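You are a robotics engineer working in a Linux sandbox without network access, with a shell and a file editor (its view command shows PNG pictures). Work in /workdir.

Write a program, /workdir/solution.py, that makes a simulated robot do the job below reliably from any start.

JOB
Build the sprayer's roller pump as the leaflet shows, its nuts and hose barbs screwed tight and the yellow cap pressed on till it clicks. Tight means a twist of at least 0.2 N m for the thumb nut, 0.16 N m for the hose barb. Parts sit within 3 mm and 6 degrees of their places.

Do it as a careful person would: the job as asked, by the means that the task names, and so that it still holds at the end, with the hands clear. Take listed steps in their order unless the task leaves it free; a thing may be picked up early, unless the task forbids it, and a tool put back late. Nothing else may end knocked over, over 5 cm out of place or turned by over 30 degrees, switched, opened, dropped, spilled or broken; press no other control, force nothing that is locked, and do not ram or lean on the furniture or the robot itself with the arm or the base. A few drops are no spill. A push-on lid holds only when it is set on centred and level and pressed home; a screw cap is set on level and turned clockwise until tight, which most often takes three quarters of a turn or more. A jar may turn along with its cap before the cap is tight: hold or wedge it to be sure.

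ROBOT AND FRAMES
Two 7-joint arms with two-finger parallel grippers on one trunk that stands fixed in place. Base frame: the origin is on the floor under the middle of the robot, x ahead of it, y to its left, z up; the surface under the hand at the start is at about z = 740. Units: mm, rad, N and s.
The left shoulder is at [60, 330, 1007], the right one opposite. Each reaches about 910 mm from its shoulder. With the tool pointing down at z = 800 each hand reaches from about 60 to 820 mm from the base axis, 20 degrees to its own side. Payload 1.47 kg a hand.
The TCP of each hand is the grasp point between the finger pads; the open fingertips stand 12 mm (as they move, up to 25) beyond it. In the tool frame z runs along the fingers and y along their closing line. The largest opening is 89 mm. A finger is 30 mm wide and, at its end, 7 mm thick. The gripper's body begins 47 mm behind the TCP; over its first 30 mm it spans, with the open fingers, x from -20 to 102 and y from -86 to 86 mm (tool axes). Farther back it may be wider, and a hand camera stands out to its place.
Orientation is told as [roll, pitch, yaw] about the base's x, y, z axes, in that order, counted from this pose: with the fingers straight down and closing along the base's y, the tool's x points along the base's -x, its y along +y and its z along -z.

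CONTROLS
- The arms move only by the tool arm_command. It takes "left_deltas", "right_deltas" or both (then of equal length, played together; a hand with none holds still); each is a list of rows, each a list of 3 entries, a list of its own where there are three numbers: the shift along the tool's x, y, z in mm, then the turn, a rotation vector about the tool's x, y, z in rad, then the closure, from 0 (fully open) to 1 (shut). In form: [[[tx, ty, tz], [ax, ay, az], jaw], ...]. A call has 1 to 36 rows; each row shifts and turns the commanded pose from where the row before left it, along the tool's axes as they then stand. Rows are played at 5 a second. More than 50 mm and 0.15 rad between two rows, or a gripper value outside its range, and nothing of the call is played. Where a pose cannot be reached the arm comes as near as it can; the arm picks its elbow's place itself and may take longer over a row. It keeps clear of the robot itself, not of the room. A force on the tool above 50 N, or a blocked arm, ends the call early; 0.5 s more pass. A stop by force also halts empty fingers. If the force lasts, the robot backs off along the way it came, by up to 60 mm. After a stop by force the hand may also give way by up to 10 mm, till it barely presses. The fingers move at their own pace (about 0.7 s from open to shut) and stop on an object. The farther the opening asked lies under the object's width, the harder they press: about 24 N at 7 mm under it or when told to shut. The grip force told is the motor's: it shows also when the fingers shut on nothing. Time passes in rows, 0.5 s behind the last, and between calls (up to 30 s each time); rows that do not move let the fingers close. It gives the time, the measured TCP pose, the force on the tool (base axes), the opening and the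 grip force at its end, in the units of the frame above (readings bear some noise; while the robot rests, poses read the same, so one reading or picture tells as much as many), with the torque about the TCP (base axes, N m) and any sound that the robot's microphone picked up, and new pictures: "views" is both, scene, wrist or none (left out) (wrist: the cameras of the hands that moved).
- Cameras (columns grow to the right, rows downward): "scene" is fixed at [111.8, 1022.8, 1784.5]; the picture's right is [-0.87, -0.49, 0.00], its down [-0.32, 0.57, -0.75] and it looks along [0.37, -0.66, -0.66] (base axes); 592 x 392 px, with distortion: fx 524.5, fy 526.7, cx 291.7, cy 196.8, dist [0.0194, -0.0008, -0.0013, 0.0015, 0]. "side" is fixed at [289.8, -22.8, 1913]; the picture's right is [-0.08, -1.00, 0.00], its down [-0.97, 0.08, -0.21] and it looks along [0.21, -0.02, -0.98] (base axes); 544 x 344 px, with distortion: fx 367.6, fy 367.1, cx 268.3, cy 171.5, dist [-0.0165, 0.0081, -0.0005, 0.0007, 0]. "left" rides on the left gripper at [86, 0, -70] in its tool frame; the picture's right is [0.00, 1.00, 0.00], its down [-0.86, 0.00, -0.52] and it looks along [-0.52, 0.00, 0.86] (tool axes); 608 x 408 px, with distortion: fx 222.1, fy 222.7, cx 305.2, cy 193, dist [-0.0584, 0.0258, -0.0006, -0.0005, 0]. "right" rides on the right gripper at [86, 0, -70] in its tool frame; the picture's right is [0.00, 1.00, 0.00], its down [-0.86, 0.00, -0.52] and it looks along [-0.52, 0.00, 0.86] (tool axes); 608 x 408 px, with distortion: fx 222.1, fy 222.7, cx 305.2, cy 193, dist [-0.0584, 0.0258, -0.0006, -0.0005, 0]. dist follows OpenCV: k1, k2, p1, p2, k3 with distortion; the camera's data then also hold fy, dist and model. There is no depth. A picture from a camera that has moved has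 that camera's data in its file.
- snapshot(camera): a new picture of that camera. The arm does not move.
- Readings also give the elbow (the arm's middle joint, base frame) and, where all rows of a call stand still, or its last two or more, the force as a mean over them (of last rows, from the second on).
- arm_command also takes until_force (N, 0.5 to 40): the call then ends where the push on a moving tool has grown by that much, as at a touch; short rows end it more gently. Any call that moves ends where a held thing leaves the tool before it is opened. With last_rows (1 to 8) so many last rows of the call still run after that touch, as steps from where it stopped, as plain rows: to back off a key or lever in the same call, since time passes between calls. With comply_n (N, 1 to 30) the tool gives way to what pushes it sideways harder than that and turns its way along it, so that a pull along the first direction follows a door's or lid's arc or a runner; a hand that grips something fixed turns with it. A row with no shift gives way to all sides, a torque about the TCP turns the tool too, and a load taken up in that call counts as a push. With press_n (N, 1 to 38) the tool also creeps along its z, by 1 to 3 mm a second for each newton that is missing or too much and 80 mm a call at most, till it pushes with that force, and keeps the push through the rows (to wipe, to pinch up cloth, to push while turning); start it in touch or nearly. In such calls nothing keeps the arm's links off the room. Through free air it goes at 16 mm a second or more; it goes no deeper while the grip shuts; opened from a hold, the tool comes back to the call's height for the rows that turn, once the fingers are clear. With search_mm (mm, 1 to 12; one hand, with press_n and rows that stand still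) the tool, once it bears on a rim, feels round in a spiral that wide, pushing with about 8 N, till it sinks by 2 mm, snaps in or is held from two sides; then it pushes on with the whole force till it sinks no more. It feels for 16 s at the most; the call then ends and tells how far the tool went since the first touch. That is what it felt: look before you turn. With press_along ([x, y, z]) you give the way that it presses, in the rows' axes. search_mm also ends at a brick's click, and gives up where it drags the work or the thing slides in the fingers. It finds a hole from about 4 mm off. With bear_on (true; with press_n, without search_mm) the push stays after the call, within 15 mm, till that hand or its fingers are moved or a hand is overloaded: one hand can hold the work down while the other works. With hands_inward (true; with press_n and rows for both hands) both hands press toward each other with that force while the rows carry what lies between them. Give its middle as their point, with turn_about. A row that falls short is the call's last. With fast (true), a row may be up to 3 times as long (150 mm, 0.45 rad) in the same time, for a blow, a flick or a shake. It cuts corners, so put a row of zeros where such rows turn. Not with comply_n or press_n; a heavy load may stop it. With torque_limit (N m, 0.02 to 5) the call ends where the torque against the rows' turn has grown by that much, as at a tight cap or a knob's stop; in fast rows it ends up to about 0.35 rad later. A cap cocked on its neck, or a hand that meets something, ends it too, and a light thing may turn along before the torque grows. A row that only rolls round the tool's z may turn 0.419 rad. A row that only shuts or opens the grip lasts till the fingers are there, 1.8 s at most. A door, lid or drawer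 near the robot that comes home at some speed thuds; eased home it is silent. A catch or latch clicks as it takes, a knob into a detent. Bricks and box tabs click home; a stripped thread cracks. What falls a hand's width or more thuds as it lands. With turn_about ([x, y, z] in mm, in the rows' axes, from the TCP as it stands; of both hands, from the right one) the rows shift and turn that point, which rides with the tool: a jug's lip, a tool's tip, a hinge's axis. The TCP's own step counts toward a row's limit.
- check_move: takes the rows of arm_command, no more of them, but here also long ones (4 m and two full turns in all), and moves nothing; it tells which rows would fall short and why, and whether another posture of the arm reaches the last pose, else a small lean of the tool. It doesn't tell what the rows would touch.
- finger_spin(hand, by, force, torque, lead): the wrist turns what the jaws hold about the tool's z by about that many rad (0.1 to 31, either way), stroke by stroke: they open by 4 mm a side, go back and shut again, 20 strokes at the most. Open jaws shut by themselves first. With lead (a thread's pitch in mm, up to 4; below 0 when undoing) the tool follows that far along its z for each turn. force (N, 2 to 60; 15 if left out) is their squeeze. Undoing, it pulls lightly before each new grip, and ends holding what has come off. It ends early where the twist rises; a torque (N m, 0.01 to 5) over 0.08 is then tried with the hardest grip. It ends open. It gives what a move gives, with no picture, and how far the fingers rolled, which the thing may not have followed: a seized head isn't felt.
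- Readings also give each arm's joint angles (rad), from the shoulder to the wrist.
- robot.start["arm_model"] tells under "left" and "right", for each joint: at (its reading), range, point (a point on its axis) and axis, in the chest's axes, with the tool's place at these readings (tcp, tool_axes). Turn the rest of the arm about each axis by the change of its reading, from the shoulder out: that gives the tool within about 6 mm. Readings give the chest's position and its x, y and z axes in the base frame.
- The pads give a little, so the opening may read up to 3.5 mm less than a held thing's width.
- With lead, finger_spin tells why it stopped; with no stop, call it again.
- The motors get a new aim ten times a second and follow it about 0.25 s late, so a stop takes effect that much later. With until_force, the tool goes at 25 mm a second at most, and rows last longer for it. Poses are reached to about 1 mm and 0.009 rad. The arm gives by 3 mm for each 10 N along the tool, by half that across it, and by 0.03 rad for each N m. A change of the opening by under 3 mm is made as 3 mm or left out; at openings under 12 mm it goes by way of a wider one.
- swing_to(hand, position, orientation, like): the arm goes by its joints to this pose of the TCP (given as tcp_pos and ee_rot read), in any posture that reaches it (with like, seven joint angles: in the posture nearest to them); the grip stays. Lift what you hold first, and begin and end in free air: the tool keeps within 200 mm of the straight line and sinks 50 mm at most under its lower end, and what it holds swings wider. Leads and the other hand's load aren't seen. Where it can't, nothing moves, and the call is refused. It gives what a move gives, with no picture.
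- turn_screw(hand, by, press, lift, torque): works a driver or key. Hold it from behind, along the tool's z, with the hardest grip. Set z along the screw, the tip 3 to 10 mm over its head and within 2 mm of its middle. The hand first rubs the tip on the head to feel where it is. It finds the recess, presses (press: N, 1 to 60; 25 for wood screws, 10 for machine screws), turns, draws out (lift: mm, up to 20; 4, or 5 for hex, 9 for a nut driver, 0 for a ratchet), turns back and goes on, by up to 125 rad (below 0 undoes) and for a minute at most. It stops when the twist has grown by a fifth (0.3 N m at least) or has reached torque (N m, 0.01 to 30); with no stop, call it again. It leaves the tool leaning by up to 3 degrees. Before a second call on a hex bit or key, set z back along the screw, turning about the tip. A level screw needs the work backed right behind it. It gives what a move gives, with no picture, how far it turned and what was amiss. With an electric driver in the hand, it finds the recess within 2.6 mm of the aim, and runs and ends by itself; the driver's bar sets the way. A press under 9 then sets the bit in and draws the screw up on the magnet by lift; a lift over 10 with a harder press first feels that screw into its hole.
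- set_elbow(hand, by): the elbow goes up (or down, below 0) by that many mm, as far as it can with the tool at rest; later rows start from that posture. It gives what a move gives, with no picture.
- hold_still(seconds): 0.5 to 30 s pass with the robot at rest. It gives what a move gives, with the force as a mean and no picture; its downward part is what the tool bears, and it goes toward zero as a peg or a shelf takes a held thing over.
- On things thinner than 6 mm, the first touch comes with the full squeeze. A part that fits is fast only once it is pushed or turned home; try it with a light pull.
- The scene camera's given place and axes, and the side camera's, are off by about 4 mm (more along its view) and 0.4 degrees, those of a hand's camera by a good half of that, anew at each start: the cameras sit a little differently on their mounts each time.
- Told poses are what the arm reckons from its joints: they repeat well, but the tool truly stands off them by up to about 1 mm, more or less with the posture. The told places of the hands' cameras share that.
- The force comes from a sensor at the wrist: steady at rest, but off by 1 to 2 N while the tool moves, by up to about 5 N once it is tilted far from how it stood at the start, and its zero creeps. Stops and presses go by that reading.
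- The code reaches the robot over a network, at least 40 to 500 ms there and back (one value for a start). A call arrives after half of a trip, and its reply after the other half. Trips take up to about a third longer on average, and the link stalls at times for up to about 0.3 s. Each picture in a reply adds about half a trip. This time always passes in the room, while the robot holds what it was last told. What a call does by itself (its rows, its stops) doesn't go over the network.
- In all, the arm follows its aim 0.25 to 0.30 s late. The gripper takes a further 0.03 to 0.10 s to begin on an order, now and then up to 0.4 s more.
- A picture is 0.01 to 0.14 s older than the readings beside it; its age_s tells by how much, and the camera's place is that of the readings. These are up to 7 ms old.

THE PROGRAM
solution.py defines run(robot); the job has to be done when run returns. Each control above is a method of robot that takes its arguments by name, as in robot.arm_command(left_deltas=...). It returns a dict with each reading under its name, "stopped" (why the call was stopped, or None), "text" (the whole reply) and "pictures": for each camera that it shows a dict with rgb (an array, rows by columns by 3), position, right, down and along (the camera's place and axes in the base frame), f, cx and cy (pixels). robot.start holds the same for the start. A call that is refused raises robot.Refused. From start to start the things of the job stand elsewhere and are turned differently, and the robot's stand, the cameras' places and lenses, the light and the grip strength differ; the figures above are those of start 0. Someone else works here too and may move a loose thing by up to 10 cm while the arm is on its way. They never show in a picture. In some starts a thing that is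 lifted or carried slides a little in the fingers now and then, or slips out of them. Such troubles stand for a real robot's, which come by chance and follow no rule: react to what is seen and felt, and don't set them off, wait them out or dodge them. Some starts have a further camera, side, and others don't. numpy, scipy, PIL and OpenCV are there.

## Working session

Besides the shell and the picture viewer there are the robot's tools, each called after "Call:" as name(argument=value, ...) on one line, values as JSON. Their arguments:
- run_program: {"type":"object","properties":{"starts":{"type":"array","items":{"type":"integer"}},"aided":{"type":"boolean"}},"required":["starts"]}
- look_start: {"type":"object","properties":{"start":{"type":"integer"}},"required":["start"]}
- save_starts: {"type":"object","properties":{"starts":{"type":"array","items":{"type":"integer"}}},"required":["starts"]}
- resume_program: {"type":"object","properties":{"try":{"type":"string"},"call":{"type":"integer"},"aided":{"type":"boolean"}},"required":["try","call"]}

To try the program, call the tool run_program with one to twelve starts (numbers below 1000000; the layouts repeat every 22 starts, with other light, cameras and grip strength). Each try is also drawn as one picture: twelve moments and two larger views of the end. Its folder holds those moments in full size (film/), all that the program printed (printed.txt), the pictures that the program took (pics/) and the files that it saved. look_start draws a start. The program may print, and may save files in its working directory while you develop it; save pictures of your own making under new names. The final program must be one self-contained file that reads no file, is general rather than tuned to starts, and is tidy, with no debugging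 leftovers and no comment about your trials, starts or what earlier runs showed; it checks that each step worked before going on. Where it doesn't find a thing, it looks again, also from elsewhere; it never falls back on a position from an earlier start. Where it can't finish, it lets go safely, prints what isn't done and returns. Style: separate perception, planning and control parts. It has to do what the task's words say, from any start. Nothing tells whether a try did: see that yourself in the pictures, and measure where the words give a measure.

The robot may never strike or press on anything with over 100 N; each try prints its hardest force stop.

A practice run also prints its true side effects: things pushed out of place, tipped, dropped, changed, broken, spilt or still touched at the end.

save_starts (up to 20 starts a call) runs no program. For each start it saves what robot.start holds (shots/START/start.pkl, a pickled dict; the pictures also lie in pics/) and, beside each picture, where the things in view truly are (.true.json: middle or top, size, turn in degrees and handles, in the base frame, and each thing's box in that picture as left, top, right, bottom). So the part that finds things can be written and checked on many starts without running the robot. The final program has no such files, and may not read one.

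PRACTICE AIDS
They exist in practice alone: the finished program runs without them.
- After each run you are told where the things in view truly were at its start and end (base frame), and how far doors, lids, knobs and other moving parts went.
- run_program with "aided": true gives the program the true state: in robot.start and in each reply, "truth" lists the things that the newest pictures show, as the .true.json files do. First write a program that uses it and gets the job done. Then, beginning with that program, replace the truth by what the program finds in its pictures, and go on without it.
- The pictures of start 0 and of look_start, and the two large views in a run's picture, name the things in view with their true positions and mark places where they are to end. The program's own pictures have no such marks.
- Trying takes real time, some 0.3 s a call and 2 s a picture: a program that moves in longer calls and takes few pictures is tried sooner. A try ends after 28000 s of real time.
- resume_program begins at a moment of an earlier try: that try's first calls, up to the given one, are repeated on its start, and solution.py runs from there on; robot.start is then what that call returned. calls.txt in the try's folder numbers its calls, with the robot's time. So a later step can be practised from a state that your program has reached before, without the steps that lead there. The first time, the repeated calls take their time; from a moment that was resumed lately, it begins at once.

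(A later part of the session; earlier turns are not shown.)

```bash
cd /workdir; cat src/00_head.py src/10_geom.py src/12_parts.py src/14_kinds.py 2>/dev/null || ls src
```

```text
"""Builds the roller pump of the leaflet with a two-armed robot.

The file has four parts: geometry (poses and the shapes of the parts), perception, planning and control.
The job itself, step by step as in the leaflet, stands at the end.
Lengths are in mm, angles in rad, forces in N; poses are 4x4 matrices in the base frame.
"""
import functools
import itertools
from dataclasses import dataclass, replace

import cv2
import numpy as np
from scipy import ndimage
from scipy.linalg import block_diag
from scipy.spatial.transform import Rotation

# ======================================================================================================================
# Geometry
# ======================================================================================================================

X, Y, Z = np.eye(3)
TABLE = 740.0
SKIN = 0.25
TOOL_DOWN = np.diag([-1.0, 1.0, -1.0])


def norm(v):
    return np.sqrt(np.square(v).sum(axis=-1))


def unit(v):
    v = np.asarray(v, float)
    return v / np.maximum(norm(v), 1e-9)[..., None]


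def wrap(angle, period=2 * np.pi):
    return (angle + period / 2) % period - period / 2


def turn(vector):
    return cv2.Rodrigues(np.asarray(vector, float))[0]


def turn_of(rotation):
    return Rotation.from_matrix(rotation).as_rotvec()


def turn_onto(a, b):
    """The shortest rotation that takes the direction a to b."""
    axis = np.cross(a, b)
    if norm(axis) < 1e-9:
        axis = np.cross(a, X if abs(a[0]) < 0.9 else Y)
    return turn(unit(axis) * np.arctan2(norm(np.cross(a, b)), np.dot(a, b)))


def heading(angle):
    return np.array([np.cos(angle), np.sin(angle), 0.0])


def azimuth(v):
    return float(np.arctan2(v[1], v[0]))


def frame(position=(0, 0, 0), rotation=None):
    pose = np.eye(4)
    pose[:3, 3] = position
    if rotation is not None:
        pose[:3, :3] = rotation
    return pose


def inverse(pose):
    return frame(-pose[:3, :3].T @ pose[:3, 3], pose[:3, :3].T)


def apply(pose, points):
    return np.asarray(points) @ pose[:3, :3].T + pose[:3, 3]


def shifted(pose, shift):
    return frame(shift) @ pose


def turned(pose, vector, about=None):
    """The pose turned by a rotation vector of the base frame, about its own origin or a given point."""
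    about = pose[:3, 3] if about is None else np.asarray(about)
    return frame(about, turn(vector)) @ frame(-about) @ pose


def offset(start, end):
    """The shift and the turn, in base axes, that take one pose to another."""
    return end[:3, 3] - start[:3, 3], turn_of(end[:3, :3] @ start[:3, :3].T)


def tilt_of(pose):
    return float(np.arccos(np.clip(pose[2, 2], -1, 1)))


def ring(radius, z, count, centre=(0, 0), phase=0.0):
    angles = phase + np.arange(count) * 2 * np.pi / count
    return np.column_stack([centre[0] + radius * np.cos(angles), centre[1] + radius * np.sin(angles),
                            np.full(count, float(z))])


def circle_edge(radius, z, centre=(0, 0)):
    """Points and tangents along a circle."""
    count = int(np.clip(10 * radius ** 0.5, 12, 80))
    return ring(radius, z, count, centre), ring(1, 0, count, phase=np.pi / 2)


def line_edge(a, b):
    """Points and tangents along a straight edge, without its ends."""
    count = int(np.clip(1.6 * norm(b - a) ** 0.5, 2, 20))
    share = (np.arange(count) + 1) / (count + 1)
    return a + np.outer(share, b - a), np.tile(unit(b - a), (count, 1))


def extruded(flat, z, z0, z1):
    """Signed distance to a solid between two heights, from the signed distance to its ground plan."""
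    along = np.maximum(z0 - z, z - z1)
    return np.minimum(np.maximum(flat, along), 0) + np.hypot(np.maximum(flat, 0), np.maximum(along, 0))


def between_planes(starts, ways, normals, offsets):
    """The stretch of each ray that lies within a set of planes, apart from its very start."""
    rates = ways @ normals.T
    rates[rates == 0] = 1e-9
    lengths = (offsets - SKIN - starts @ normals.T) / rates
    return np.where(rates < 0, lengths, 1.5).max(axis=1), np.where(rates > 0, lengths, 1e6).min(axis=1)


def within_circle(starts, ways, centre, radius):
    """The stretch of each ray that lies over a circle of the ground plan; empty if it passes by."""
    starts, ways = starts[:, :2] - centre, ways[:, :2]
    speed = np.sum(ways ** 2, axis=1) + 1e-12
    nearest = -np.sum(starts * ways, axis=1) / speed
    half = np.sqrt(np.maximum(nearest ** 2 - (np.sum(starts ** 2, axis=1) - radius ** 2) / speed, 0))
    return nearest - half, nearest + half


class Tube:
    """A cylinder along z, with a bore that may lie off its axis."""

    def __init__(self, radius, z0, z1, bore=0.0, centre=(0, 0), bore_centre=None, chamfer=0.0, plain=False):
        self.radius, self.z0, self.z1, self.bore, self.chamfer, self.plain = radius, z0, z1, bore, chamfer, plain
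        self.centre = np.array(centre, float)
        self.bore_centre = self.centre if bore_centre is None else np.array(bore_centre, float)

    def distance(self, p):
        flat = np.hypot(p[..., 0] - self.centre[0], p[..., 1] - self.centre[1]) - self.radius
        if self.bore:
            inner = np.hypot(p[..., 0] - self.bore_centre[0], p[..., 1] - self.bore_centre[1])
            flat = np.maximum(flat, self.bore - inner)
        return extruded(flat, p[..., 2], self.z0, self.z1)

    def stretch(self, starts, ways):
        enter, leave = between_planes(starts, ways, np.array([Z, -Z]), np.array([self.z1, -self.z0]))
        near, far = within_circle(starts, ways, self.centre, self.radius - SKIN)
        return np.maximum(np.maximum(enter, near), 1.5), np.minimum(leave, far)

    def blocks(self, starts, ways):
        enter, leave = self.stretch(starts, ways)
        near, far = within_circle(starts, ways, self.bore_centre, self.bore + SKIN) if self.bore else (1e6, 1e6)
        return (enter < leave) & ((enter < near) | (leave > far))

    def corners(self):
        return np.vstack([ring(self.radius, z, 16, self.centre) for z in (self.z0, self.z1)])

    def edges(self, eye):
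        found = []
        if self.plain:
            return found
        for z, inward in ((self.z0, 1), (self.z1, -1)):
            points, tangents = circle_edge(self.radius, z, self.centre)
            if self.chamfer:
                outward = np.cross(tangents, Z)
                end_seen = (eye[2] - z) * inward < 0
                side_seen = np.sum((eye - points) * outward, axis=1) > 0
                sharp = np.where(side_seen, 0.5 if end_seen else 0.6, 0.6)[:, None]
                points = points + self.chamfer * (inward * (1 - sharp) * Z - sharp * outward)
            found.append((points, tangents))
            if self.bore:
                found.append(circle_edge(self.bore, z, self.bore_centre))
        away = eye[:2] - self.centre
        spread = np.arccos(min(1.0, self.radius / max(norm(away), 1e-6)))
        for side in (-1, 1):
            foot = np.append(self.centre, 0) + self.radius * heading(azimuth(away) + side * spread)
            found.append(line_edge(foot + self.z0 * Z, foot + self.z1 * Z))
        return found


class Prism:
    """A convex ground plan (counter-clockwise), drawn out along z."""

    def __init__(self, plan, z0, z1):
        self.plan, self.z0, self.z1 = np.array(plan, float)[:, :2], z0, z1
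        sides = unit(np.roll(self.plan, -1, axis=0) - self.plan)
        self.normals = np.column_stack([sides[:, 1], -sides[:, 0]])
        self.offsets = np.sum(self.normals * self.plan, axis=1)

    def distance(self, p):
        return extruded((p[..., :2] @ self.normals.T - self.offsets).max(-1), p[..., 2], self.z0, self.z1)

    def blocks(self, starts, ways):
        normals = np.vstack([np.pad(self.normals, ((0, 0), (0, 1))), Z, -Z])
        enter, leave = between_planes(starts, ways, normals, np.append(self.offsets, [self.z1, -self.z0]))
        return enter < leave

    def corners(self):
        return np.vstack([np.column_stack([self.plan, np.full(len(self.plan), z)]) for z in (self.z0, self.z1)])

    def edges(self, eye):
        low, high = np.split(self.corners(), 2)
        found = [line_edge(a, b) for a, b in zip(low, high)]
        return found + [line_edge(a, b) for rim in (low, high) for a, b in zip(rim, np.roll(rim, -1, axis=0))]


def box(x0, x1, y0, y1, z0, z1):
    return Prism([(x0, y0), (x1, y0), (x1, y1), (x0, y1)], z0, z1)


class SlottedDrum(Tube):
    """The rotor's body: a cylinder with round-bottomed slots, the first of them along x."""

    def __init__(self, radius, z0, z1, slots, pitch_radius, half_width):
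        super().__init__(radius, z0, z1)
        self.slots, self.pitch_radius, self.half_width = slots, pitch_radius, half_width

    def distance(self, p):
        r = np.hypot(p[..., 0], p[..., 1])
        angle = wrap(np.arctan2(p[..., 1], p[..., 0]), 2 * np.pi / self.slots)
        slot = np.hypot(np.minimum(r * np.cos(angle) - self.pitch_radius, 0), r * np.sin(angle))
        return extruded(np.maximum(r - self.radius, self.half_width - slot), p[..., 2], self.z0, self.z1)

    def blocks(self, starts, ways):
        enter, leave = self.stretch(starts, ways)
        hit = enter < leave
        lengths = np.linspace(enter[hit], leave[hit], 14, axis=1)[:, 1:-1, None]
        hit[hit] = (self.distance(starts[hit, None] + ways[hit, None] * lengths) < -SKIN).any(axis=1)
        return hit

    def edges(self, eye):
        mouth = np.sqrt(self.radius ** 2 - self.half_width ** 2)
        arc = ring(1, 0, 16)[4:13]
        one = []
        for z in (self.z0, self.z1):
            one.append((arc * self.half_width + [self.pitch_radius, 0, z], np.cross(Z, arc)))
            tooth = heading(np.pi / self.slots)
            one.append((np.array([tooth * self.radius + z * Z]), np.array([np.cross(Z, tooth)])))
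        for y in (-self.half_width, self.half_width):
            one.append(line_edge(np.array([mouth, y, self.z0]), np.array([mouth, y, self.z1])))
            one.append(line_edge(np.array([self.pitch_radius, y, self.z1]), np.array([mouth, y, self.z1])))
        points, tangents = (np.vstack(part) for part in zip(*one))
        turns = [turn(Z * 2 * np.pi * k / self.slots) for k in range(self.slots)]
        return [(points @ r.T, tangents @ r.T) for r in turns]


class Shape:
    """A rigid thing in its own frame: solids, holes drilled into them from above, and circles that show as edges."""

    def __init__(self, solids, marks=(), holes=()):
        self.solids, self.holes = solids, holes
        self.marks = list(marks) + [circle_edge(hole.radius, hole.z1, hole.centre) for hole in holes]
        self.corners = np.vstack([solid.corners() for solid in solids])
        self.middle = (self.corners.min(0) + self.corners.max(0)) / 2
        self.reach = float(norm(self.corners - self.middle).max())

    def distance(self, points):
        distance = np.min([solid.distance(points) for solid in self.solids], axis=0)
        for hole in self.holes:
            inner = np.minimum(hole.radius - norm(points[..., :2] - hole.centre), points[..., 2] - hole.z0)
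            distance = np.maximum(distance, inner)
        return distance

    def edges(self, eye):
        parts = [edge for solid in self.solids for edge in solid.edges(eye)] + self.marks
        return tuple(np.vstack(part) for part in zip(*parts))

    def hides(self, points, eye):
        """Which points (in the shape's frame) lie behind or in this shape, seen from the eye."""
        ways = unit(eye - points)
        ahead = np.maximum(np.sum((self.middle - points) * ways, axis=1), 0)
        near = norm(points + ways * ahead[:, None] - self.middle) < self.reach
        if near.any():
            near[near] = np.any([solid.blocks(points[near], ways[near]) for solid in self.solids], axis=0)
        return near
# The pump body stands on the table; x points away from the side that bears the lettering.
BASE_TOP, FLOOR, FACE, STUD_TOP, PORT_TOP = 8.0, 30.6, 75.5, 98.4, 56.1
BORE_RADIUS, BORE_CENTRE = 44.6, (-2.0, 0.0)
STUDS = ring(58.0, 0, 4, phase=np.pi / 4)
PORTS = np.array([[0, 100.0, 0], [0, -100.0, 0]])
SLOTS, SLOT_RADIUS = 8, 32.8
STUB, PLATE_THICKNESS, POCKET_FLOOR, BOSS_TOP = 18.0, 8.0, 7.6, 24.0
THREAD_LENGTH = 11.0

BODY = Shape(
    [box(-78.3, 78.3, -133.3, 133.3, 0, BASE_TOP),
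     Tube(67.6, BASE_TOP, FACE, BORE_RADIUS, bore_centre=BORE_CENTRE),
     Tube(60, BASE_TOP, FLOOR, 7.7, plain=True)]
    + [Tube(3.8, FACE, STUD_TOP, centre=stud[:2]) for stud in STUDS]
    + [Tube(18.5, BASE_TOP, PORT_TOP, 10.3, centre=port[:2]) for port in PORTS]
    + [Tube(14, BASE_TOP, 42, centre=port[:2] * share, plain=True) for port in PORTS for share in (0.75, 1)]
    + [Tube(7, BASE_TOP, 13, centre=(x, y), plain=True) for x in (-66, 66) for y in (-121, 121)],
    [circle_edge(7.7, FLOOR), circle_edge(48.8, FACE), circle_edge(51.2, FACE)])
RACK = Shape([box(-47.5, 47.5, -89.5, 89.5, 0, 15)],
             holes=[Tube(10.1, 4, 15, centre=(25 * i, 22 * j)) for i in (-1, 1) for j in (-3, -1, 1, 3)])
BLOCK = Shape([box(-42.5, 42.5, -42.5, 42.5, 0, 24.3)], holes=[Tube(8.3, 2, 24.3)])

# The leaflet is a tent. Its shape is drawn out along its foot edge; LEAFLET_STANDING sets it on that edge.
LEAFLET_WIDTH = 431.0
LEAFLET = Shape([Prism([(0, 0), (197, 0), (98.5, 292)], -LEAFLET_WIDTH / 2, LEAFLET_WIDTH / 2)])
LEAFLET_STANDING = frame(rotation=turn(X * np.pi / 2))


def fingertip(width):
    """How far the fingertips stand beyond the TCP: they swing on parallel links."""
    return np.sqrt(54.7 ** 2 - (width / 2 - 9.4) ** 2) - 29.6


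# The gripper's solids are drawn out along the tool's x; GRIPPER_IN_TOOL takes them to the tool frame.
GRIPPER_IN_TOOL = frame(rotation=np.column_stack([Y, Z, X]))
CAMERA_IN_TOOL, CAMERA_SIGHT = np.array([86.0, 0.0, -70.0]), unit([-0.52, 0.0, 0.86])


@functools.lru_cache(maxsize=None)
def gripper(width):
    """The gripper at an opening in whole mm. The first four solids are the fingers."""
    half, tip = width / 2, fingertip(width)
    pads = [box(*sorted(side * (half + y) for y in (0, thick)), tip - back, tip - front, -15.3, 15.3)
            for thick, front, back in ((7, 0, 12), (13.5, 12, 50)) for side in (-1, 1)]
    link = np.array([(half + 14, tip - 42), (half + 3, tip - 50), (45, -92), (66 + half / 2, tip - 80)])
    links = [Prism(link, -12, 12), Prism(link[::-1] * [-1, 1], -12, 12)]
    body = [box(-55, 55, -85, -47, -24, 30), box(-52, 52, -150, -85, -37, 38), box(-19, 19, -123, -84, -59, -37)]
    camera = [box(-15, 15, -102, -63, 78, 113), box(-8, 8, -130, -85, 38, 78)]
    return Shape(pads + links + body + camera)


@functools.lru_cache(maxsize=None)
def gripper_skin(width):
    """Points on the fingers, and on the rest of the gripper, in the tool frame."""
    skins = []
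    for index, solid in enumerate(gripper(width).solids):
        c = solid.corners()
        spacing = 5 if index < 4 else 9
        counts = [int(np.ceil(norm(c[k] - c[0]) / spacing)) + 1 for k in (1, 3, 4)]
        grid = np.stack(np.meshgrid(*[np.linspace(0, 1, n) for n in counts]), -1).reshape(-1, 3)
        u, v, w = grid[((grid == 0) | (grid == 1)).any(axis=1)].T[..., None]
        flat = (1 - v) * ((1 - u) * c[0] + u * c[1]) + v * ((1 - u) * c[3] + u * c[2])
        skins.append(apply(GRIPPER_IN_TOOL, flat + w * (c[4] - c[0])))
    return np.vstack(skins[:4]), np.vstack(skins[4:])


class Kinematics:
    """An arm's joints. Postures are sought with the elbow straight up, the third joint at zero."""

    FREE = [0, 1, 3, 4, 5, 6]
    LEAST_BEND = 0.6

    def __init__(self, model, chest):
        self.home = np.array(model['at'])
        self.limits = np.array(model['range'])
        self.points = apply(chest, model['point'])
        self.axes = unit(model['axis']) @ chest[:3, :3].T
        self.tool = chest @ frame(model['tcp'], Rotation.from_matrix(np.transpose(model['tool_axes'])).as_matrix())
        self.shoulder = self.points[0]

    def forward(self, angles):
        """Tool poses, joint points and joint axes for rows of joint angles."""
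        count = len(angles)
        chain = np.tile(np.eye(4), (count, 1, 1))
        points, axes = np.zeros((count, 7, 3)), np.zeros((count, 7, 3))
        for i, (point, axis) in enumerate(zip(self.points, self.axes)):
            points[:, i] = chain[:, :3, :3] @ point + chain[:, :3, 3]
            axes[:, i] = chain[:, :3, :3] @ axis
            link = np.tile(np.eye(4), (count, 1, 1))
            link[:, :3, :3] = Rotation.from_rotvec(np.outer(angles[:, i] - self.home[i], axis)).as_matrix()
            link[:, :3, 3] = point - link[:, :3, :3] @ point
            chain = chain @ link
        return chain @ self.tool, points, axes

    def solve(self, poses):
        """Joint angles for tool poses, and which of them are well within the arm's reach."""
        poses = np.asarray(poses).reshape(-1, 4, 4)
        out = poses[:, :3, 3] - 200 * poses[:, :3, 2] - self.shoulder
        bearing = np.arctan2(out[:, 1], out[:, 0])
        angles = np.tile([0, 0.3, 0, 1.8, 0, 1.0, 0], (len(poses), 1))
        angles[:, 0] = bearing * np.sign(self.axes[0, 2])
        tools, _, axes = self.forward(angles)
        across = np.cross(tools[:, :3, 1], poses[:, :3, 1])
        angles[:, 6] = np.arctan2(np.sum(across * axes[:, 6], 1), np.sum(tools[:, :3, 1] * poses[:, :3, 1], 1))
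        for _ in range(25):
            tools, points, axes = self.forward(angles)
            spin = Rotation.from_matrix(poses[:, :3, :3] @ tools[:, :3, :3].transpose(0, 2, 1)).as_rotvec()
            error = np.hstack([(poses[:, :3, 3] - tools[:, :3, 3]) / 300, spin])
            if norm(error).max() < 1e-3:
                break
            lever = np.cross(axes, tools[:, None, :3, 3] - points) / 300
            effect = np.concatenate([lever, axes], axis=2)[:, self.FREE]
            step = np.linalg.solve(effect @ effect.transpose(0, 2, 1) + 5e-4 * np.eye(6), effect @ error[..., None])
            angles[:, self.FREE] += step[..., 0] / np.maximum(1, abs(step).max(axis=1) / 0.4)
        angles[:, 6] = wrap(angles[:, 6])
        within = ((angles > self.limits[:, 0] + 0.15) & (angles < self.limits[:, 1] - 0.15)).all(axis=1)
        return angles, within & (norm(error) < 4e-3) & (angles[:, 3] > self.LEAST_BEND) & (angles[:, 5] > -0.4)

    def reaches(self, pose):
        return bool(self.solve(pose)[1].all())

    def within_reach(self, pose):
        """The pose, moved toward or away from the shoulder as far as it takes for the arm to reach it."""
        inward = unit((self.shoulder - pose[:3, 3]) * [1, 1, 0])
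        steps = sorted(range(-100, 400, 10), key=abs)
        poses = [pose] if self.reaches(pose) else [shifted(pose, step * inward) for step in steps]
        return poses[int(self.solve(poses)[1].argmax())]

    def balls(self, angles):
        """Centres of balls, 50 mm in radius, that cover wrist and forearm."""
        tools, points, axes = self.forward(np.atleast_2d(angles))
        elbow, wrist = points[:, 3], points[:, 5]
        neck = [tools[:, :3, 3] - back * tools[:, :3, 2] for back in (175, 210, 245)]
        forearm = [wrist + share * (elbow - wrist) + side * 45 * axes[:, 5]
                   for share in (0, 0.2, 0.4, 0.7) for side in (-1, 1)]
        return np.stack(neck + forearm + [(neck[2] + wrist) / 2], axis=1)




class Kind:
    """A kind of thing: its shape and colour, and the tilts at which it can rest on a level top.

    period is the turn about its axis after which it looks the same, 0 for a round thing.
    levels are the heights at which other things can rest on it.
    spots are (colour, points, weight): the points show in that colour, or do not if the weight is below 0.
    bores are the radii of the holes in its bottom and top, 0 for a closed end, where these tell it from a like thing.
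    """

    def __init__(self, name, count, shape, colour, tilts=(0,), period=0.0, levels=(), two_ended=False, bores=()):
        self.name, self.count, self.shape, self.colour = name, count, shape, colour
        self.tilts, self.period, self.levels, self.two_ended = np.radians(tilts), period, levels, two_ended
        self.height, self.bores = float(shape.corners[:, 2].max()), bores
        self.spots = self.skin_spots()
        self.skin = np.vstack([np.linspace(*np.split(solid.corners(), 2), 9).reshape(-1, 3) for solid in shape.solids])

    def rests(self):
        """Lists of rotations in which the thing can rest: one for each tilt and, if it leans, each quarter circle."""
        step = min(0.3, 9 / self.shape.reach)
        spins = np.linspace(0, self.period, int(np.ceil(self.period / step)) or 1, endpoint=False)
        for tilt in self.tilts:
            if tilt % np.pi == 0:
                yield [turn(Z * spin) @ turn(Y * tilt) for spin in spins]
                continue
            for yaws in np.split(np.arange(24) * np.pi / 12, 4)[2 * self.two_ended:]:
                yield [turn(Z * yaw) @ turn(Y * tilt) @ turn(Z * spin)
                       for yaw in yaws for spin in (spins if self.shape.reach > 50 else [0])]

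    def skin_spots(self):
        """The thing's colour is to show just under its skin, and not a little way outside it."""
        depth = float(np.clip(self.shape.reach / 20, 1.5, 3))
        low, high = self.shape.corners.min(0) - 4 * depth, self.shape.corners.max(0) + 4 * depth
        points = np.random.default_rng(0).uniform(low, high, (6000, 3))
        distance = self.shape.distance(points) / depth
        count = int(np.clip(2.5 * self.shape.reach, 50, 150))
        return [(self.colour, points[(distance < -0.7) & (distance > -2)][:count], 1.5),
                (self.colour, points[(distance > 1.5) & (distance < 3) & (points[:, 2] > 0)][:count], -0.6)]


PUMP = Kind('pump body', 1, BODY, 'red', period=np.pi, levels=(BASE_TOP,))
PUMP.spots = [('red', np.vstack([ring(14.5, PORT_TOP, 8, port) for port in PORTS]), 0.5),
              ('pale', ring(59, FACE, 24), 0.5),
              ('table', box(-72, 72, -127, 127, 0, 4).corners(), -0.3),
              ('table', box(-84, 84, -139, 139, 0, 4).corners(), 0.3)]
ROLLER_RACK = Kind('rack', 1, RACK, 'wood', period=np.pi, levels=(4.0, 15.0))
ROTOR_BLOCK = Kind('block', 1, BLOCK, 'wood', period=np.pi / 2, levels=(6.3, 24.3))
ROTOR = Kind('rotor', 1, Shape([SlottedDrum(41.5, STUB, 61.6, SLOTS, SLOT_RADIUS, 10.0), Tube(7.5, 0, 111, chamfer=1.5)]),
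             'brown', tilts=(0, 25, 90), period=2 * np.pi / SLOTS)
ROLLER = Kind('roller', SLOTS, Shape([Tube(9.5, 0, 44, chamfer=1.2)]), 'pale', tilts=(0, 90), two_ended=True)
PLATE = Kind('end plate', 1,
             Shape([Tube(67.5, 0, PLATE_THICKNESS, 17.7), Tube(23.6, PLATE_THICKNESS - 1, BOSS_TOP, 17.7),
                    Tube(20, 0, POCKET_FLOOR, 8.0, plain=True)],
                   [circle_edge(8.0, POCKET_FLOOR)] + [circle_edge(4.6, PLATE_THICKNESS, stud) for stud in STUDS]),
             'pale', period=np.pi / 2)
NUT = Kind('thumb nut', len(STUDS), Shape([Tube(7.8, 0, 11.5, 4.0), Tube(12.7, 11, 23, 4.0)]), 'yellow',
           tilts=(0, 66, 90, 180), bores=(4.0, 4.0))
SEAL = Kind('seal', 1, Shape([Tube(17.3, 0, 8, 7.6, chamfer=0.8)]), 'dark', tilts=(0, 90), two_ended=True)
BEARING = Kind('bearing', 1,
               Shape([Tube(17.5, 0, 11, 7.6)], [circle_edge(r, z) for r in (10.6, 14.7) for z in (0, 11)]),
               'shiny', tilts=(0, 90), two_ended=True)
BARB = Kind('hose barb', len(PORTS),
            Shape([Tube(9.2, 0, 12), Prism(ring(15.4, 0, 6, phase=np.pi / 6), 11.4, 24.6), Tube(9.4, 24, 52)],
                  [circle_edge(6.3, z) for z in (0, 52)]),
            'dark', tilts=(0, 97.4), period=np.pi / 3)
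CAP = Kind('cap', 1, Shape([Tube(12.2, 0, 21.5, chamfer=1.2)], [circle_edge(7.8, 0)]), 'yellow',
           tilts=(0, 90, 180), bores=(7.8, 0.0))
ROTOR.spots[0] = ('brown', np.vstack([ring(r, z, SLOTS, phase=np.pi / SLOTS) for r in (18, 28, 38) for z in (22, 58)]), 1.0)
ROTOR.spots.append(('grey', np.vstack([ring(3, z, 3) for z in (85, 97, 108)]), 1.0))
PLATE.spots.append(('pale', STUDS + 0.7 * PLATE_THICKNESS * Z, -0.4))
TENT = Kind('leaflet', 1, LEAFLET, 'pale')
PARTS = (ROTOR, PLATE, ROLLER, NUT, CAP, BEARING, BARB, SEAL)
SHAFT_TOP = FLOOR - STUB + ROTOR.height

# Parts that sink in are known by a circle of some colour and radius on their end face.
END_FACES = {ROLLER: ('pale', 3.5), SEAL: ('dark', 12.5), BEARING: ('orange', 12.6)}

# Against the pump's bare metal, some parts stand out by other colours than on the table.
SPOTS_ON_PUMP = {ROLLER: [('ivory', points, weight) for _, points, weight in ROLLER.spots],
                 BEARING: [('orange', ring(12.6, BEARING.height, 16), 1.5), ('orange', ring(17, 5, 16), -0.6),
                           ('orange', ring(4, BEARING.height, 6), -0.6)]}


class Thing:
    """A thing of some kind at a pose."""

    def __init__(self, kind, pose):
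        self.kind, self.pose = kind, pose

    @property
    def middle(self):
        return apply(self.pose, self.kind.shape.middle)

    @property
    def axis(self):
        return self.pose[:3, 2]

    @property
    def corners(self):
        return apply(self.pose, self.kind.shape.corners)

    def base_down(self):
        """The same thing, with the lower of two like ends counted as its base."""
        flipped = self.kind.two_ended and self.axis[2] < 0
        return Thing(self.kind, self.pose @ frame(self.kind.height * Z, turn(X * np.pi))) if flipped else self

    def rest_at(self, pose):
        """Takes a pose, lowered onto the table."""
        resting = Thing(self.kind, pose).base_down()
        self.pose = shifted(resting.pose, (TABLE - resting.corners[:, 2].min()) * Z)

    def other_rests(self):
        """The thing in the same place, tipped into the other ways in which it might rest."""
        across = unit(np.cross(Z, self.axis)) if abs(self.axis[2]) < 0.99 else X
        tilts = [tilt * side for tilt in self.kind.tilts for side in (1, -1)[:1 + (0 < tilt < np.pi)]]
        for tilt in tilts:
            if abs(tilt - tilt_of(self.pose)) > 0.2 and (np.sin(tilt) ** 2 > 0.5) == (abs(self.axis[2]) < 0.7):
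                other = Thing(self.kind, turned(self.pose, across * (tilt - tilt_of(self.pose)), self.middle))
                other.pose = shifted(other.pose, (self.corners[:, 2].min() - other.corners[:, 2].min()) * Z)
                yield other

    def slid(self):
        """A lying thing, slid some way along its length to either side."""
        way = unit(self.axis * [1, 1, 0]) * self.kind.height
        return [Thing(self.kind, shifted(self.pose, share * way)) for share in (-0.4, -0.2, 0.2, 0.4)
                if abs(self.axis[2]) < 0.5]

    def distance(self, points):
        return self.kind.shape.distance(apply(inverse(self.pose), points))

    def hides(self, points, eye):
        back = inverse(self.pose)
        return self.kind.shape.hides(apply(back, points), apply(back, eye))
```

Call:
run_program(starts=[160,161,162,163,164,165,166,167], aided=true)

```text
start 160: the program ran to its end; ended at 3994 s after 1730 calls; force stops 1, the hardest at 50 N; side effects: none; picture: runs/036_start160/film.png
truly, at the start (base frame, mm): slotted rotor middle [374.0, 275.0, 795.0], turned 172.0 degrees; pump roller middle [679.0, -71.0, 762.0], turned 151.0 degrees; pump roller middle [481.0, -46.0, 762.0], turned -151.0 degrees; pump roller middle [643.0, -237.0, 762.0], turned -68.0 degrees; pump roller middle [777.0, -269.0, 762.0], turned 32.0 degrees; pump roller middle [474.0, 250.0, 762.0], turned -99.0 degrees; pump roller middle [753.0, 186.0, 762.0], turned -41.0 degrees; pump roller middle [788.0, -149.0, 762.0], turned -12.0 degrees; pump roller middle [729.0, 113.0, 762.0], turned 42.0 degrees; end plate middle [582.0, 612.0, 752.0], turned 66.0 degrees; shaft seal middle [816.0, 525.0, 744.0], turned 32.0 degrees; pump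 bearing middle [911.0, 455.0, 745.0], turned 77.0 degrees; thumb nut middle [749.0, -98.0, 751.0], turned 93.0 degrees; thumb nut middle [596.0, -215.0, 751.0], turned -128.0 degrees; thumb nut middle [690.0, -10.0, 751.0], turned 96.0 degrees; thumb nut middle [656.0, -146.0, 751.0], turned 133.0 degrees
truly, at the end (base frame, mm): slotted rotor middle [600.0, 200.0, 808.0], turned -175.0 degrees; pump roller middle [603.0, 166.0, 792.0], turned 154.0 degrees; pump roller middle [574.0, 221.0, 792.0], turned 2.0 degrees; pump roller middle [578.0, 173.0, 792.0], turned 129.0 degrees; pump roller middle [633.0, 203.0, 792.0], turned -117.0 degrees; pump roller middle [597.0, 232.0, 792.0], turned -82.0 degrees; pump roller middle [567.0, 196.0, 792.0], turned 37.0 degrees; pump roller middle [626.0, 178.0, 792.0], turned -18.0 degrees; end plate middle [600.0, 200.0, 827.0], turned 0.0 degrees; shaft seal middle [549.0, 206.0, 827.0], turned 165.0 degrees; pump bearing middle [600.0, 199.0, 828.0], turned 0.0 degrees; thumb nut middle [641.0, 241.0, 835.0], turned -153.0 degrees; thumb nut middle [559.0, 159.0, 834.0], turned -103.0 degrees; thumb nut middle [559.0, 241.0, 834.0], turned -147.0 degrees; thumb nut middle [641.0, 159.0, 834.0], turned 163.0 degrees; hose barb middle [403.0, 48.0, 753.0], turned -147.0 degrees
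49 mode ['roller', 'thumb nut', 'thumb nut', 'seal', 'bearing', 'cap']
77 Setback: DROPPED the roller.
167 Setback: the roller does not go in.
433 Setback: the right arm did not get there: it fell short.
434 Setback: the right arm did not get there: it fell short.
486 Setback: the roller is not where it was.
621 Setback: DROPPED the thumb nut.
852 Setback: DROPPED the thumb nut.
1175 Setback: DROPPED the seal.
1223 Setback: there is no way to fetch the seal.
1269 Setback: the seal is not where it was.
1359 Setback: DROPPED the bearing.
1406 Setback: there is no way to fetch the bearing.
1448 Setback: there is no way to fetch the bearing.
1529 Setback: the bearing does not show in its seat.
1574 Setback: there is no way to fetch the bearing.
1625 Setback: the bearing is not where it was.
1677 Setback: the left arm did not get there: stopped (left hand): the force on the tool passed its limit at 50 N (the readings are from after the stop); the commanded pose is now the measured one.
1730 Not done: bearing 1, hose barb 1, hose barb 2, cap 1

start 161: the program ran to its end; ended at 5497 s after 1750 calls; force stops 0; side effects: none; picture: runs/036_start161/film.png
truly, at the start (base frame, mm): slotted rotor middle [700.0, -99.0, 795.0], turned -80.0 degrees; pump roller middle [696.0, -416.0, 762.0], turned -122.0 degrees; pump roller middle [401.0, 4.0, 762.0], turned 105.0 degrees; pump roller middle [676.0, -312.0, 762.0], turned 6.0 degrees; pump roller middle [708.0, -203.0, 762.0], turned 124.0 degrees; pump roller middle [556.0, -399.0, 762.0], turned -68.0 degrees; pump roller middle [645.0, -182.0, 762.0], turned 160.0 degrees; pump roller middle [800.0, -302.0, 762.0], turned -13.0 degrees; pump roller middle [358.0, -232.0, 762.0], turned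 28.0 degrees; end plate middle [728.0, 310.0, 752.0], turned -15.0 degrees; shaft seal middle [466.0, 363.0, 744.0], turned 129.0 degrees; pump bearing middle [446.0, 261.0, 745.0], turned -66.0 degrees; thumb nut middle [489.0, -46.0, 751.0], turned 170.0 degrees; thumb nut middle [688.0, -261.0, 751.0], turned 55.0 degrees; thumb nut middle [737.0, -285.0, 751.0], turned -5.0 degrees; thumb nut middle [783.0, -346.0, 751.0], turned -90.0 degrees
truly, at the end (base frame, mm): slotted rotor middle [291.0, 189.0, 777.0], turned 145.0 degrees; pump roller middle [563.0, 5.0, 792.0], turned -74.0 degrees; pump roller middle [616.0, 22.0, 792.0], turned 112.0 degrees; pump roller middle [579.0, 28.0, 792.0], turned -22.0 degrees; pump roller middle [573.0, -17.0, 792.0], turned 137.0 degrees; pump roller middle [632.0, 12.0, 792.0], turned 89.0 degrees; pump roller middle [602.0, 35.0, 792.0], turned -159.0 degrees; pump roller middle [602.0, -34.0, 792.0], turned 62.0 degrees; pump roller middle [623.0, -25.0, 792.0], turned 9.0 degrees; end plate middle [728.0, 310.0, 752.0], turned -15.0 degrees; shaft seal middle [466.0, 363.0, 744.0], turned 129.0 degrees; pump bearing middle [446.0, 261.0, 745.0], turned -66.0 degrees; thumb nut middle [489.0, -46.0, 751.0], turned 170.0 degrees; thumb nut middle [688.0, -261.0, 751.0], turned 55.0 degrees; thumb nut middle [737.0, -285.0, 751.0], turned -5.0 degrees; thumb nut middle [783.0, -346.0, 751.0], turned -90.0 degrees
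50 mode ['roller', 'roller', 'thumb nut', 'seal', 'cap']
77 Setback: DROPPED the roller.
137 Setback: the left arm did not get there: it fell short.
138 Setback: the left arm did not get there: it fell short.
191 Setback: DROPPED the roller.
266 Setback: the roller does not go in.
373 Setback: the roller does not go in.
442 Setback: the roller does not go in.
637 Setback: the fingers touched something by the roller.
699 Setback: the fingers touched something by the roller.
750 Setback: the fingers touched something by the roller.
810 Setback: the fingers touched something by the roller.
869 Setback: the fingers touched something by the roller.
918 Setback: the fingers touched something by the roller.
1408 Setback: there is no way to fetch the roller.
1750 Not done: roller 8, end plate 1, thumb nut 1, thumb nut 2, thumb nut 3, thumb nut 4, seal 1, bearing 1, hose barb 1, hose barb 2, cap 1

start 162: the program ran to its end; ended at 815 s after 345 calls; force stops 0; side effects: none; picture: runs/036_start162/film.png
truly, at the start (base frame, mm): slotted rotor middle [384.0, 197.0, 795.0], turned -128.0 degrees; pump roller middle [485.0, 49.0, 762.0], turned -53.0 degrees; pump roller middle [848.0, -21.0, 762.0], turned 105.0 degrees; pump roller middle [764.0, -97.0, 762.0], turned 133.0 degrees; pump roller middle [655.0, -66.0, 762.0], turned 179.0 degrees; pump roller middle [691.0, 303.0, 762.0], turned 80.0 degrees; pump roller middle [418.0, -20.0, 762.0], turned 72.0 degrees; pump roller middle [378.0, -14.0, 762.0], turned 35.0 degrees; pump roller middle [407.0, -145.0, 762.0], turned -165.0 degrees; end plate middle [540.0, 624.0, 752.0], turned -156.0 degrees; shaft seal middle [481.0, 273.0, 744.0], turned 167.0 degrees; pump bearing middle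 [808.0, 578.0, 745.0], turned 89.0 degrees; thumb nut middle [722.0, 177.0, 751.0], turned 178.0 degrees; thumb nut middle [558.0, -235.0, 751.0], turned -94.0 degrees; thumb nut middle [784.0, -28.0, 751.0], turned 0.0 degrees; thumb nut middle [489.0, 115.0, 751.0], turned 149.0 degrees
truly, at the end (base frame, mm): slotted rotor middle [587.0, 198.0, 823.0], turned -105.0 degrees; pump roller middle [485.0, 49.0, 762.0], turned -53.0 degrees; pump roller middle [848.0, -21.0, 762.0], turned 105.0 degrees; pump roller middle [764.0, -97.0, 762.0], turned 133.0 degrees; pump roller middle [655.0, -66.0, 762.0], turned 179.0 degrees; pump roller middle [691.0, 303.0, 762.0], turned 80.0 degrees; pump roller middle [418.0, -20.0, 762.0], turned 72.0 degrees; pump roller middle [378.0, -14.0, 762.0], turned 35.0 degrees; pump roller middle [407.0, -145.0, 762.0], turned -165.0 degrees; end plate middle [540.0, 624.0, 752.0], turned -156.0 degrees; shaft seal middle [481.0, 273.0, 744.0], turned 167.0 degrees; pump bearing middle [808.0, 578.0, 745.0], turned 89.0 degrees; thumb nut middle [722.0, 177.0, 751.0], turned 178.0 degrees; thumb nut middle [558.0, -235.0, 751.0], turned -94.0 degrees; thumb nut middle [784.0, -28.0, 751.0], turned 0.0 degrees; thumb nut middle [489.0, 115.0, 751.0], turned 149.0 degrees
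49 mode ['rotor', 'roller', 'thumb nut', 'bearing', 'hose barb']
53 Setback: DROPPED the rotor.
95 Setback: there is no way to fetch the rotor.
136 Setback: there is no way to fetch the rotor.
177 Setback: there is no way to fetch the rotor.
218 Setback: there is no way to fetch the rotor.
259 Setback: there is no way to fetch the rotor.
300 Setback: there is no way to fetch the rotor.
344 Setback: there is no way to fetch the rotor.
345 Not done: rotor 1, roller 1, roller 2, roller 3, roller 4, roller 5, roller 6, roller 7, roller 8, end plate 1, thumb nut 1, thumb nut 2, thumb nut 3, thumb nut 4, seal 1, bearing 1, hose barb 1, hose barb 2, cap 1

start 163: the program ran to its end; ended at 3723 s after 1213 calls; force stops 0; side effects: none; picture: runs/036_start163/film.png
truly, at the start (base frame, mm): slotted rotor middle [674.0, 255.0, 795.0], turned 180.0 degrees; pump roller middle [478.0, -190.0, 762.0], turned -93.0 degrees; pump roller middle [481.0, 228.0, 762.0], turned 28.0 degrees; pump roller middle [759.0, 135.0, 762.0], turned -112.0 degrees; pump roller middle [668.0, -237.0, 762.0], turned 6.0 degrees; pump roller middle [541.0, -284.0, 762.0], turned 137.0 degrees; pump roller middle [766.0, -253.0, 762.0], turned -154.0 degrees; pump roller middle [612.0, -376.0, 762.0], turned -101.0 degrees; pump roller middle [751.0, 55.0, 762.0], turned 87.0 degrees; end plate middle [588.0, 565.0, 752.0], turned -36.0 degrees; shaft seal middle [431.0, 368.0, 744.0], turned 40.0 degrees; pump bearing middle [781.0, 387.0, 745.0], turned -39.0 degrees; thumb nut middle [672.0, -83.0, 751.0], turned 7.0 degrees; thumb nut middle [472.0, 21.0, 751.0], turned -168.0 degrees; thumb nut middle [383.0, 22.0, 751.0], turned -94.0 degrees; thumb nut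 middle [692.0, -35.0, 751.0], turned -162.0 degrees
truly, at the end (base frame, mm): slotted rotor middle [494.0, 181.0, 793.0], turned 172.0 degrees; pump roller middle [581.0, 85.0, 779.0], turned 91.0 degrees; pump roller middle [628.0, 82.0, 792.0], turned 162.0 degrees; pump roller middle [612.0, 67.0, 792.0], turned -130.0 degrees; pump roller middle [611.0, 108.0, 779.0], turned -93.0 degrees; pump roller middle [578.0, 129.0, 792.0], turned -92.0 degrees; pump roller middle [587.0, 66.0, 792.0], turned -118.0 degrees; pump roller middle [566.0, 108.0, 792.0], turned -66.0 degrees; pump roller middle [604.0, 131.0, 793.0], turned 58.0 degrees; end plate middle [588.0, 565.0, 752.0], turned -36.0 degrees; shaft seal middle [431.0, 368.0, 744.0], turned 40.0 degrees; pump bearing middle [781.0, 387.0, 745.0], turned -39.0 degrees; thumb nut middle [672.0, -83.0, 751.0], turned 7.0 degrees; thumb nut middle [472.0, 21.0, 751.0], turned -168.0 degrees; thumb nut middle [383.0, 22.0, 751.0], turned -94.0 degrees; thumb nut middle [692.0, -35.0, 751.0], turned -162.0 degrees
49 mode ['roller', 'roller', 'thumb nut', 'seal', 'cap']
77 Setback: DROPPED the roller.
131 Setback: the left arm did not get there: it fell short.
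132 Setback: the left arm did not get there: it fell short.
186 Setback: DROPPED the roller.
330 Setback: the roller is not home.
390 Setback: the roller is not home.
445 Setback: the roller does not show in its seat.
692 Setback: a slot is empty.
736 Setback: there is no way to fetch the roller.
778 Setback: there is no way to fetch the roller.
965 Setback: there is no way to fetch the roller.
1016 Setback: the roller is not where it was.
1063 Setback: the roller is not where it was.
1213 Not done: roller 1, end plate 1, thumb nut 1, thumb nut 2, thumb nut 3, thumb nut 4, seal 1, bearing 1, hose barb 1, hose barb 2, cap 1

start 164: the program ran to its end; ended at 2542 s after 870 calls; force stops 0; side effects: none; picture: runs/036_start164/film.png
truly, at the start (base frame, mm): slotted rotor middle [450.0, 224.0, 792.0], turned 135.0 degrees; pump roller middle [484.0, -70.0, 762.0], turned 21.0 degrees; pump roller middle [481.0, -265.0, 762.0], turned 146.0 degrees; pump roller middle [466.0, 93.0, 762.0], turned 22.0 degrees; pump roller middle [757.0, -130.0, 762.0], turned -173.0 degrees; pump roller middle [794.0, -252.0, 762.0], turned 72.0 degrees; pump roller middle [641.0, -328.0, 762.0], turned 149.0 degrees; pump roller middle [761.0, -77.0, 762.0], turned 83.0 degrees; pump roller middle [443.0, -161.0, 762.0], turned -103.0 degrees; end plate middle [497.0, 403.0, 752.0], turned -73.0 degrees; shaft seal middle [891.0, 258.0, 744.0], turned 123.0 degrees; pump bearing middle [727.0, 191.0, 745.0], turned 43.0 degrees; thumb nut middle [750.0, -441.0, 751.0], turned -116.0 degrees; thumb nut middle [717.0, -275.0, 751.0], turned 83.0 degrees; thumb nut middle [739.0, -386.0, 751.0], turned 21.0 degrees; thumb nut middle [713.0, -181.0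, 751.0], turned 164.0 degrees
truly, at the end (base frame, mm): slotted rotor middle [601.0, 0.0, 808.0], turned 135.0 degrees; pump roller middle [601.0, 33.0, 792.0], turned 113.0 degrees; pump roller middle [576.0, -24.0, 792.0], turned -138.0 degrees; pump roller middle [567.0, 0.0, 792.0], turned 48.0 degrees; pump roller middle [625.0, -24.0, 792.0], turned 62.0 degrees; pump roller middle [633.0, 0.0, 792.0], turned 105.0 degrees; pump roller middle [601.0, -34.0, 792.0], turned -155.0 degrees; pump roller middle [623.0, 22.0, 792.0], turned 54.0 degrees; pump roller middle [556.0, 8.0, 824.0], turned -123.0 degrees; end plate middle [497.0, 403.0, 752.0], turned -73.0 degrees; shaft seal middle [891.0, 258.0, 744.0], turned 123.0 degrees; pump bearing middle [727.0, 191.0, 745.0], turned 43.0 degrees; thumb nut middle [750.0, -441.0, 751.0], turned -116.0 degrees; thumb nut middle [717.0, -275.0, 751.0], turned 83.0 degrees; thumb nut middle [739.0, -386.0, 751.0], turned 21.0 degrees; thumb nut middle [713.0, -181.0, 751.0], turned 164.0 degrees
49 mode ['roller', 'roller', 'thumb nut', 'seal', 'cap']
94 Setback: the left arm did not get there: stopped in row 5 (left hand): the held thing left the tool; the commanded pose is now the measured one.
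150 Setback: DROPPED the roller.
272 Setback: DROPPED the roller.
512 Setback: there is no way to fetch the roller.
554 Setback: there is no way to fetch the roller.
605 Setback: there is no way to fetch the roller.
657 Setback: there is no way to fetch the roller.
711 Setback: there is no way to fetch the roller.
766 Setback: there is no way to fetch the roller.
817 Setback: there is no way to fetch the roller.
868 Setback: there is no way to fetch the roller.
870 Not done: roller 8, end plate 1, thumb nut 1, thumb nut 2, thumb nut 3, thumb nut 4, seal 1, bearing 1, hose barb 1, hose barb 2, cap 1

start 165: the program ran to its end; ended at 1883 s after 901 calls; force stops 0; side effects: none; picture: runs/036_start165/film.png
truly, at the start (base frame, mm): slotted rotor middle [408.0, 56.0, 795.0], turned 170.0 degrees; pump roller middle [381.0, -137.0, 762.0], turned 93.0 degrees; pump roller middle [651.0, -213.0, 762.0], turned 156.0 degrees; pump roller middle [756.0, 26.0, 762.0], turned -62.0 degrees; pump roller middle [624.0, -68.0, 762.0], turned 100.0 degrees; pump roller middle [628.0, -286.0, 762.0], turned -92.0 degrees; pump roller middle [746.0, -16.0, 762.0], turned -46.0 degrees; pump roller middle [736.0, -86.0, 762.0], turned -170.0 degrees; pump roller middle [665.0, -122.0, 762.0], turned 178.0 degrees; end plate middle [599.0, 473.0, 752.0], turned -96.0 degrees; shaft seal middle [675.0, 302.0, 744.0], turned -88.0 degrees; pump bearing middle [843.0, 400.0, 745.0], turned -132.0 degrees; thumb nut middle [734.0, 219.0, 751.0], turned 160.0 degrees; thumb nut middle [392.0, -200.0, 751.0], turned 133.0 degrees; thumb nut middle [449.0, -220.0, 751.0], turned 133.0 degrees; thumb nut middle [779.0, -237.0, 751.0], turned -2.0 degrees
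truly, at the end (base frame, mm): slotted rotor middle [600.0, 99.0, 808.0], turned 174.0 degrees; pump roller middle [657.0, 88.0, 824.0], turned -139.0 degrees; pump roller middle [603.0, 134.0, 792.0], turned 166.0 degrees; pump roller middle [575.0, 79.0, 792.0], turned -82.0 degrees; pump roller middle [626.0, 121.0, 792.0], turned -173.0 degrees; pump roller middle [576.0, 127.0, 792.0], turned -126.0 degrees; pump roller middle [621.0, 73.0, 792.0], turned -131.0 degrees; pump roller middle [597.0, 67.0, 792.0], turned -140.0 degrees; pump roller middle [567.0, 102.0, 792.0], turned 131.0 degrees; end plate middle [599.0, 473.0, 752.0], turned -96.0 degrees; shaft seal middle [675.0, 302.0, 744.0], turned -88.0 degrees; pump bearing middle [843.0, 400.0, 745.0], turned -132.0 degrees; thumb nut middle [734.0, 219.0, 751.0], turned 160.0 degrees; thumb nut middle [392.0, -200.0, 751.0], turned 133.0 degrees; thumb nut middle [449.0, -220.0, 751.0], turned 133.0 degrees; thumb nut middle [779.0, -237.0, 751.0], turned -2.0 degrees
49 mode ['roller', 'roller', 'thumb nut', 'seal', 'cap']
76 Setback: DROPPED the roller.
130 Setback: DROPPED the roller.
216 Setback: the roller does not go in.
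311 Setback: the roller does not go in.
387 Setback: the left arm did not get there: it fell short.
562 Setback: there is no way to fetch the roller.
609 Setback: the roller is not where it was.
654 Setback: there is no way to fetch the roller.
695 Setback: there is no way to fetch the roller.
736 Setback: there is no way to fetch the roller.
777 Setback: there is no way to fetch the roller.
818 Setback: there is no way to fetch the roller.
859 Setback: there is no way to fetch the roller.
901 Not done: roller 8, end plate 1, thumb nut 1, thumb nut 2, thumb nut 3, thumb nut 4, seal 1, bearing 1, hose barb 1, hose barb 2, cap 1

start 166: the program ran to its end; ended at 1416 s after 581 calls; force stops 0; side effects: none; picture: runs/036_start166/film.png
truly, at the start (base frame, mm): slotted rotor middle [357.0, 215.0, 792.0], turned 103.0 degrees; pump roller middle [729.0, 146.0, 762.0], turned -25.0 degrees; pump roller middle [395.0, -123.0, 762.0], turned 24.0 degrees; pump roller middle [485.0, -341.0, 762.0], turned 11.0 degrees; pump roller middle [476.0, -24.0, 762.0], turned -81.0 degrees; pump roller middle [598.0, -407.0, 762.0], turned 68.0 degrees; pump roller middle [732.0, -29.0, 762.0], turned 161.0 degrees; pump roller middle [780.0, -139.0, 762.0], turned 178.0 degrees; pump roller middle [724.0, -289.0, 762.0], turned 110.0 degrees; end plate middle [711.0, 579.0, 752.0], turned -20.0 degrees; shaft seal middle [733.0, 261.0, 744.0], turned -172.0 degrees; pump bearing middle [620.0, 316.0, 745.0], turned 38.0 degrees; thumb nut middle [747.0, 86.0, 751.0], turned -7.0 degrees; thumb nut middle [451.0, 98.0, 751.0], turned -168.0 degrees; thumb nut middle [574.0, -324.0, 751.0], turned 71.0 degrees; thumb nut middle [693.0, -138.0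, 751.0], turned 11.0 degrees
truly, at the end (base frame, mm): slotted rotor middle [600.0, 99.0, 808.0], turned 157.0 degrees; pump roller middle [729.0, 146.0, 762.0], turned -25.0 degrees; pump roller middle [355.0, 5.0, 762.0], turned 93.0 degrees; pump roller middle [426.0, -99.0, 762.0], turned 43.0 degrees; pump roller middle [586.0, 55.0, 824.0], turned -121.0 degrees; pump roller middle [598.0, -407.0, 762.0], turned 68.0 degrees; pump roller middle [732.0, -29.0, 762.0], turned 161.0 degrees; pump roller middle [780.0, -139.0, 762.0], turned 178.0 degrees; pump roller middle [724.0, -289.0, 762.0], turned 110.0 degrees; end plate middle [711.0, 579.0, 752.0], turned -20.0 degrees; shaft seal middle [733.0, 261.0, 744.0], turned -172.0 degrees; pump bearing middle [620.0, 316.0, 745.0], turned 38.0 degrees; thumb nut middle [747.0, 86.0, 751.0], turned -7.0 degrees; thumb nut middle [451.0, 98.0, 751.0], turned -168.0 degrees; thumb nut middle [574.0, -324.0, 751.0], turned 71.0 degrees; thumb nut middle [693.0, -138.0, 751.0], turned 11.0 degrees
49 mode ['roller', 'thumb nut', 'thumb nut', 'seal', 'bearing', 'cap']
76 Setback: DROPPED the roller.
129 Setback: the right arm did not get there: it fell short.
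130 Setback: the right arm did not get there: it fell short.
189 Setback: the left arm did not get there: it fell short.
248 Setback: the right arm did not get there: it fell short.
249 Setback: the right arm did not get there: it fell short.
316 Setback: the roller does not go in.
390 Setback: the roller does not go in.
465 Setback: the roller does not go in.
531 Setback: the roller does not go in.
581 Not done: roller 1, roller 2, roller 3, roller 4, roller 5, roller 6, roller 7, roller 8, end plate 1, thumb nut 1, thumb nut 2, thumb nut 3, thumb nut 4, seal 1, bearing 1, hose barb 1, hose barb 2, cap 1

start 167: the program ran to its end; ended at 2014 s after 905 calls; force stops 0; side effects: none; picture: runs/036_start167/film.png
truly, at the start (base frame, mm): slotted rotor middle [687.0, 336.0, 795.0], turned 27.0 degrees; pump roller middle [493.0, -33.0, 762.0], turned -166.0 degrees; pump roller middle [476.0, 71.0, 762.0], turned 149.0 degrees; pump roller middle [423.0, -57.0, 762.0], turned 16.0 degrees; pump roller middle [740.0, -233.0, 762.0], turned 92.0 degrees; pump roller middle [692.0, -202.0, 762.0], turned 82.0 degrees; pump roller middle [415.0, 117.0, 762.0], turned -114.0 degrees; pump roller middle [380.0, -295.0, 762.0], turned -123.0 degrees; pump roller middle [561.0, -325.0, 762.0], turned -168.0 degrees; end plate middle [625.0, 542.0, 752.0], turned 68.0 degrees; shaft seal middle [750.0, 224.0, 744.0], turned -80.0 degrees; pump bearing middle [459.0, 321.0, 745.0], turned -32.0 degrees; thumb nut middle [730.0, -41.0, 751.0], turned -143.0 degrees; thumb nut middle [654.0, -335.0, 751.0], turned 11.0 degrees; thumb nut middle [444.0, -148.0, 751.0], turned -82.0 degrees; thumb nut middle [673.0, -144.0, 751.0], turned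 -177.0 degrees
truly, at the end (base frame, mm): slotted rotor middle [600.0, 99.0, 808.0], turned -10.0 degrees; pump roller middle [595.0, 66.0, 792.0], turned -130.0 degrees; pump roller middle [619.0, 73.0, 792.0], turned 70.0 degrees; pump roller middle [567.0, 104.0, 792.0], turned 21.0 degrees; pump roller middle [740.0, -233.0, 762.0], turned 92.0 degrees; pump roller middle [425.0, 39.0, 762.0], turned -153.0 degrees; pump roller middle [632.0, 94.0, 792.0], turned -113.0 degrees; pump roller middle [581.0, 126.0, 792.0], turned -155.0 degrees; pump roller middle [574.0, 80.0, 792.0], turned -128.0 degrees; end plate middle [625.0, 542.0, 752.0], turned 68.0 degrees; shaft seal middle [750.0, 224.0, 744.0], turned -80.0 degrees; pump bearing middle [459.0, 321.0, 745.0], turned -32.0 degrees; thumb nut middle [730.0, -41.0, 751.0], turned -143.0 degrees; thumb nut middle [654.0, -335.0, 751.0], turned 11.0 degrees; thumb nut middle [444.0, -148.0, 751.0], turned -82.0 degrees; thumb nut middle [673.0, -144.0, 751.0], turned -177.0 degrees
50 mode ['rotor', 'roller', 'thumb nut', 'bearing', 'hose barb']
54 Setback: DROPPED the rotor.
213 Setback: DROPPED the roller.
405 Setback: the roller does not go in.
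475 Setback: the roller does not go in.
544 Setback: the roller does not go in.
613 Setback: the roller does not go in.
682 Setback: the roller does not go in.
751 Setback: the roller does not go in.
826 Setback: the roller does not go in.
897 Setback: the roller does not go in.
905 Not done: roller 1, roller 2, roller 3, end plate 1, thumb nut 1, thumb nut 2, thumb nut 3, thumb nut 4, seal 1, bearing 1, hose barb 1, hose barb 2, cap 1
```

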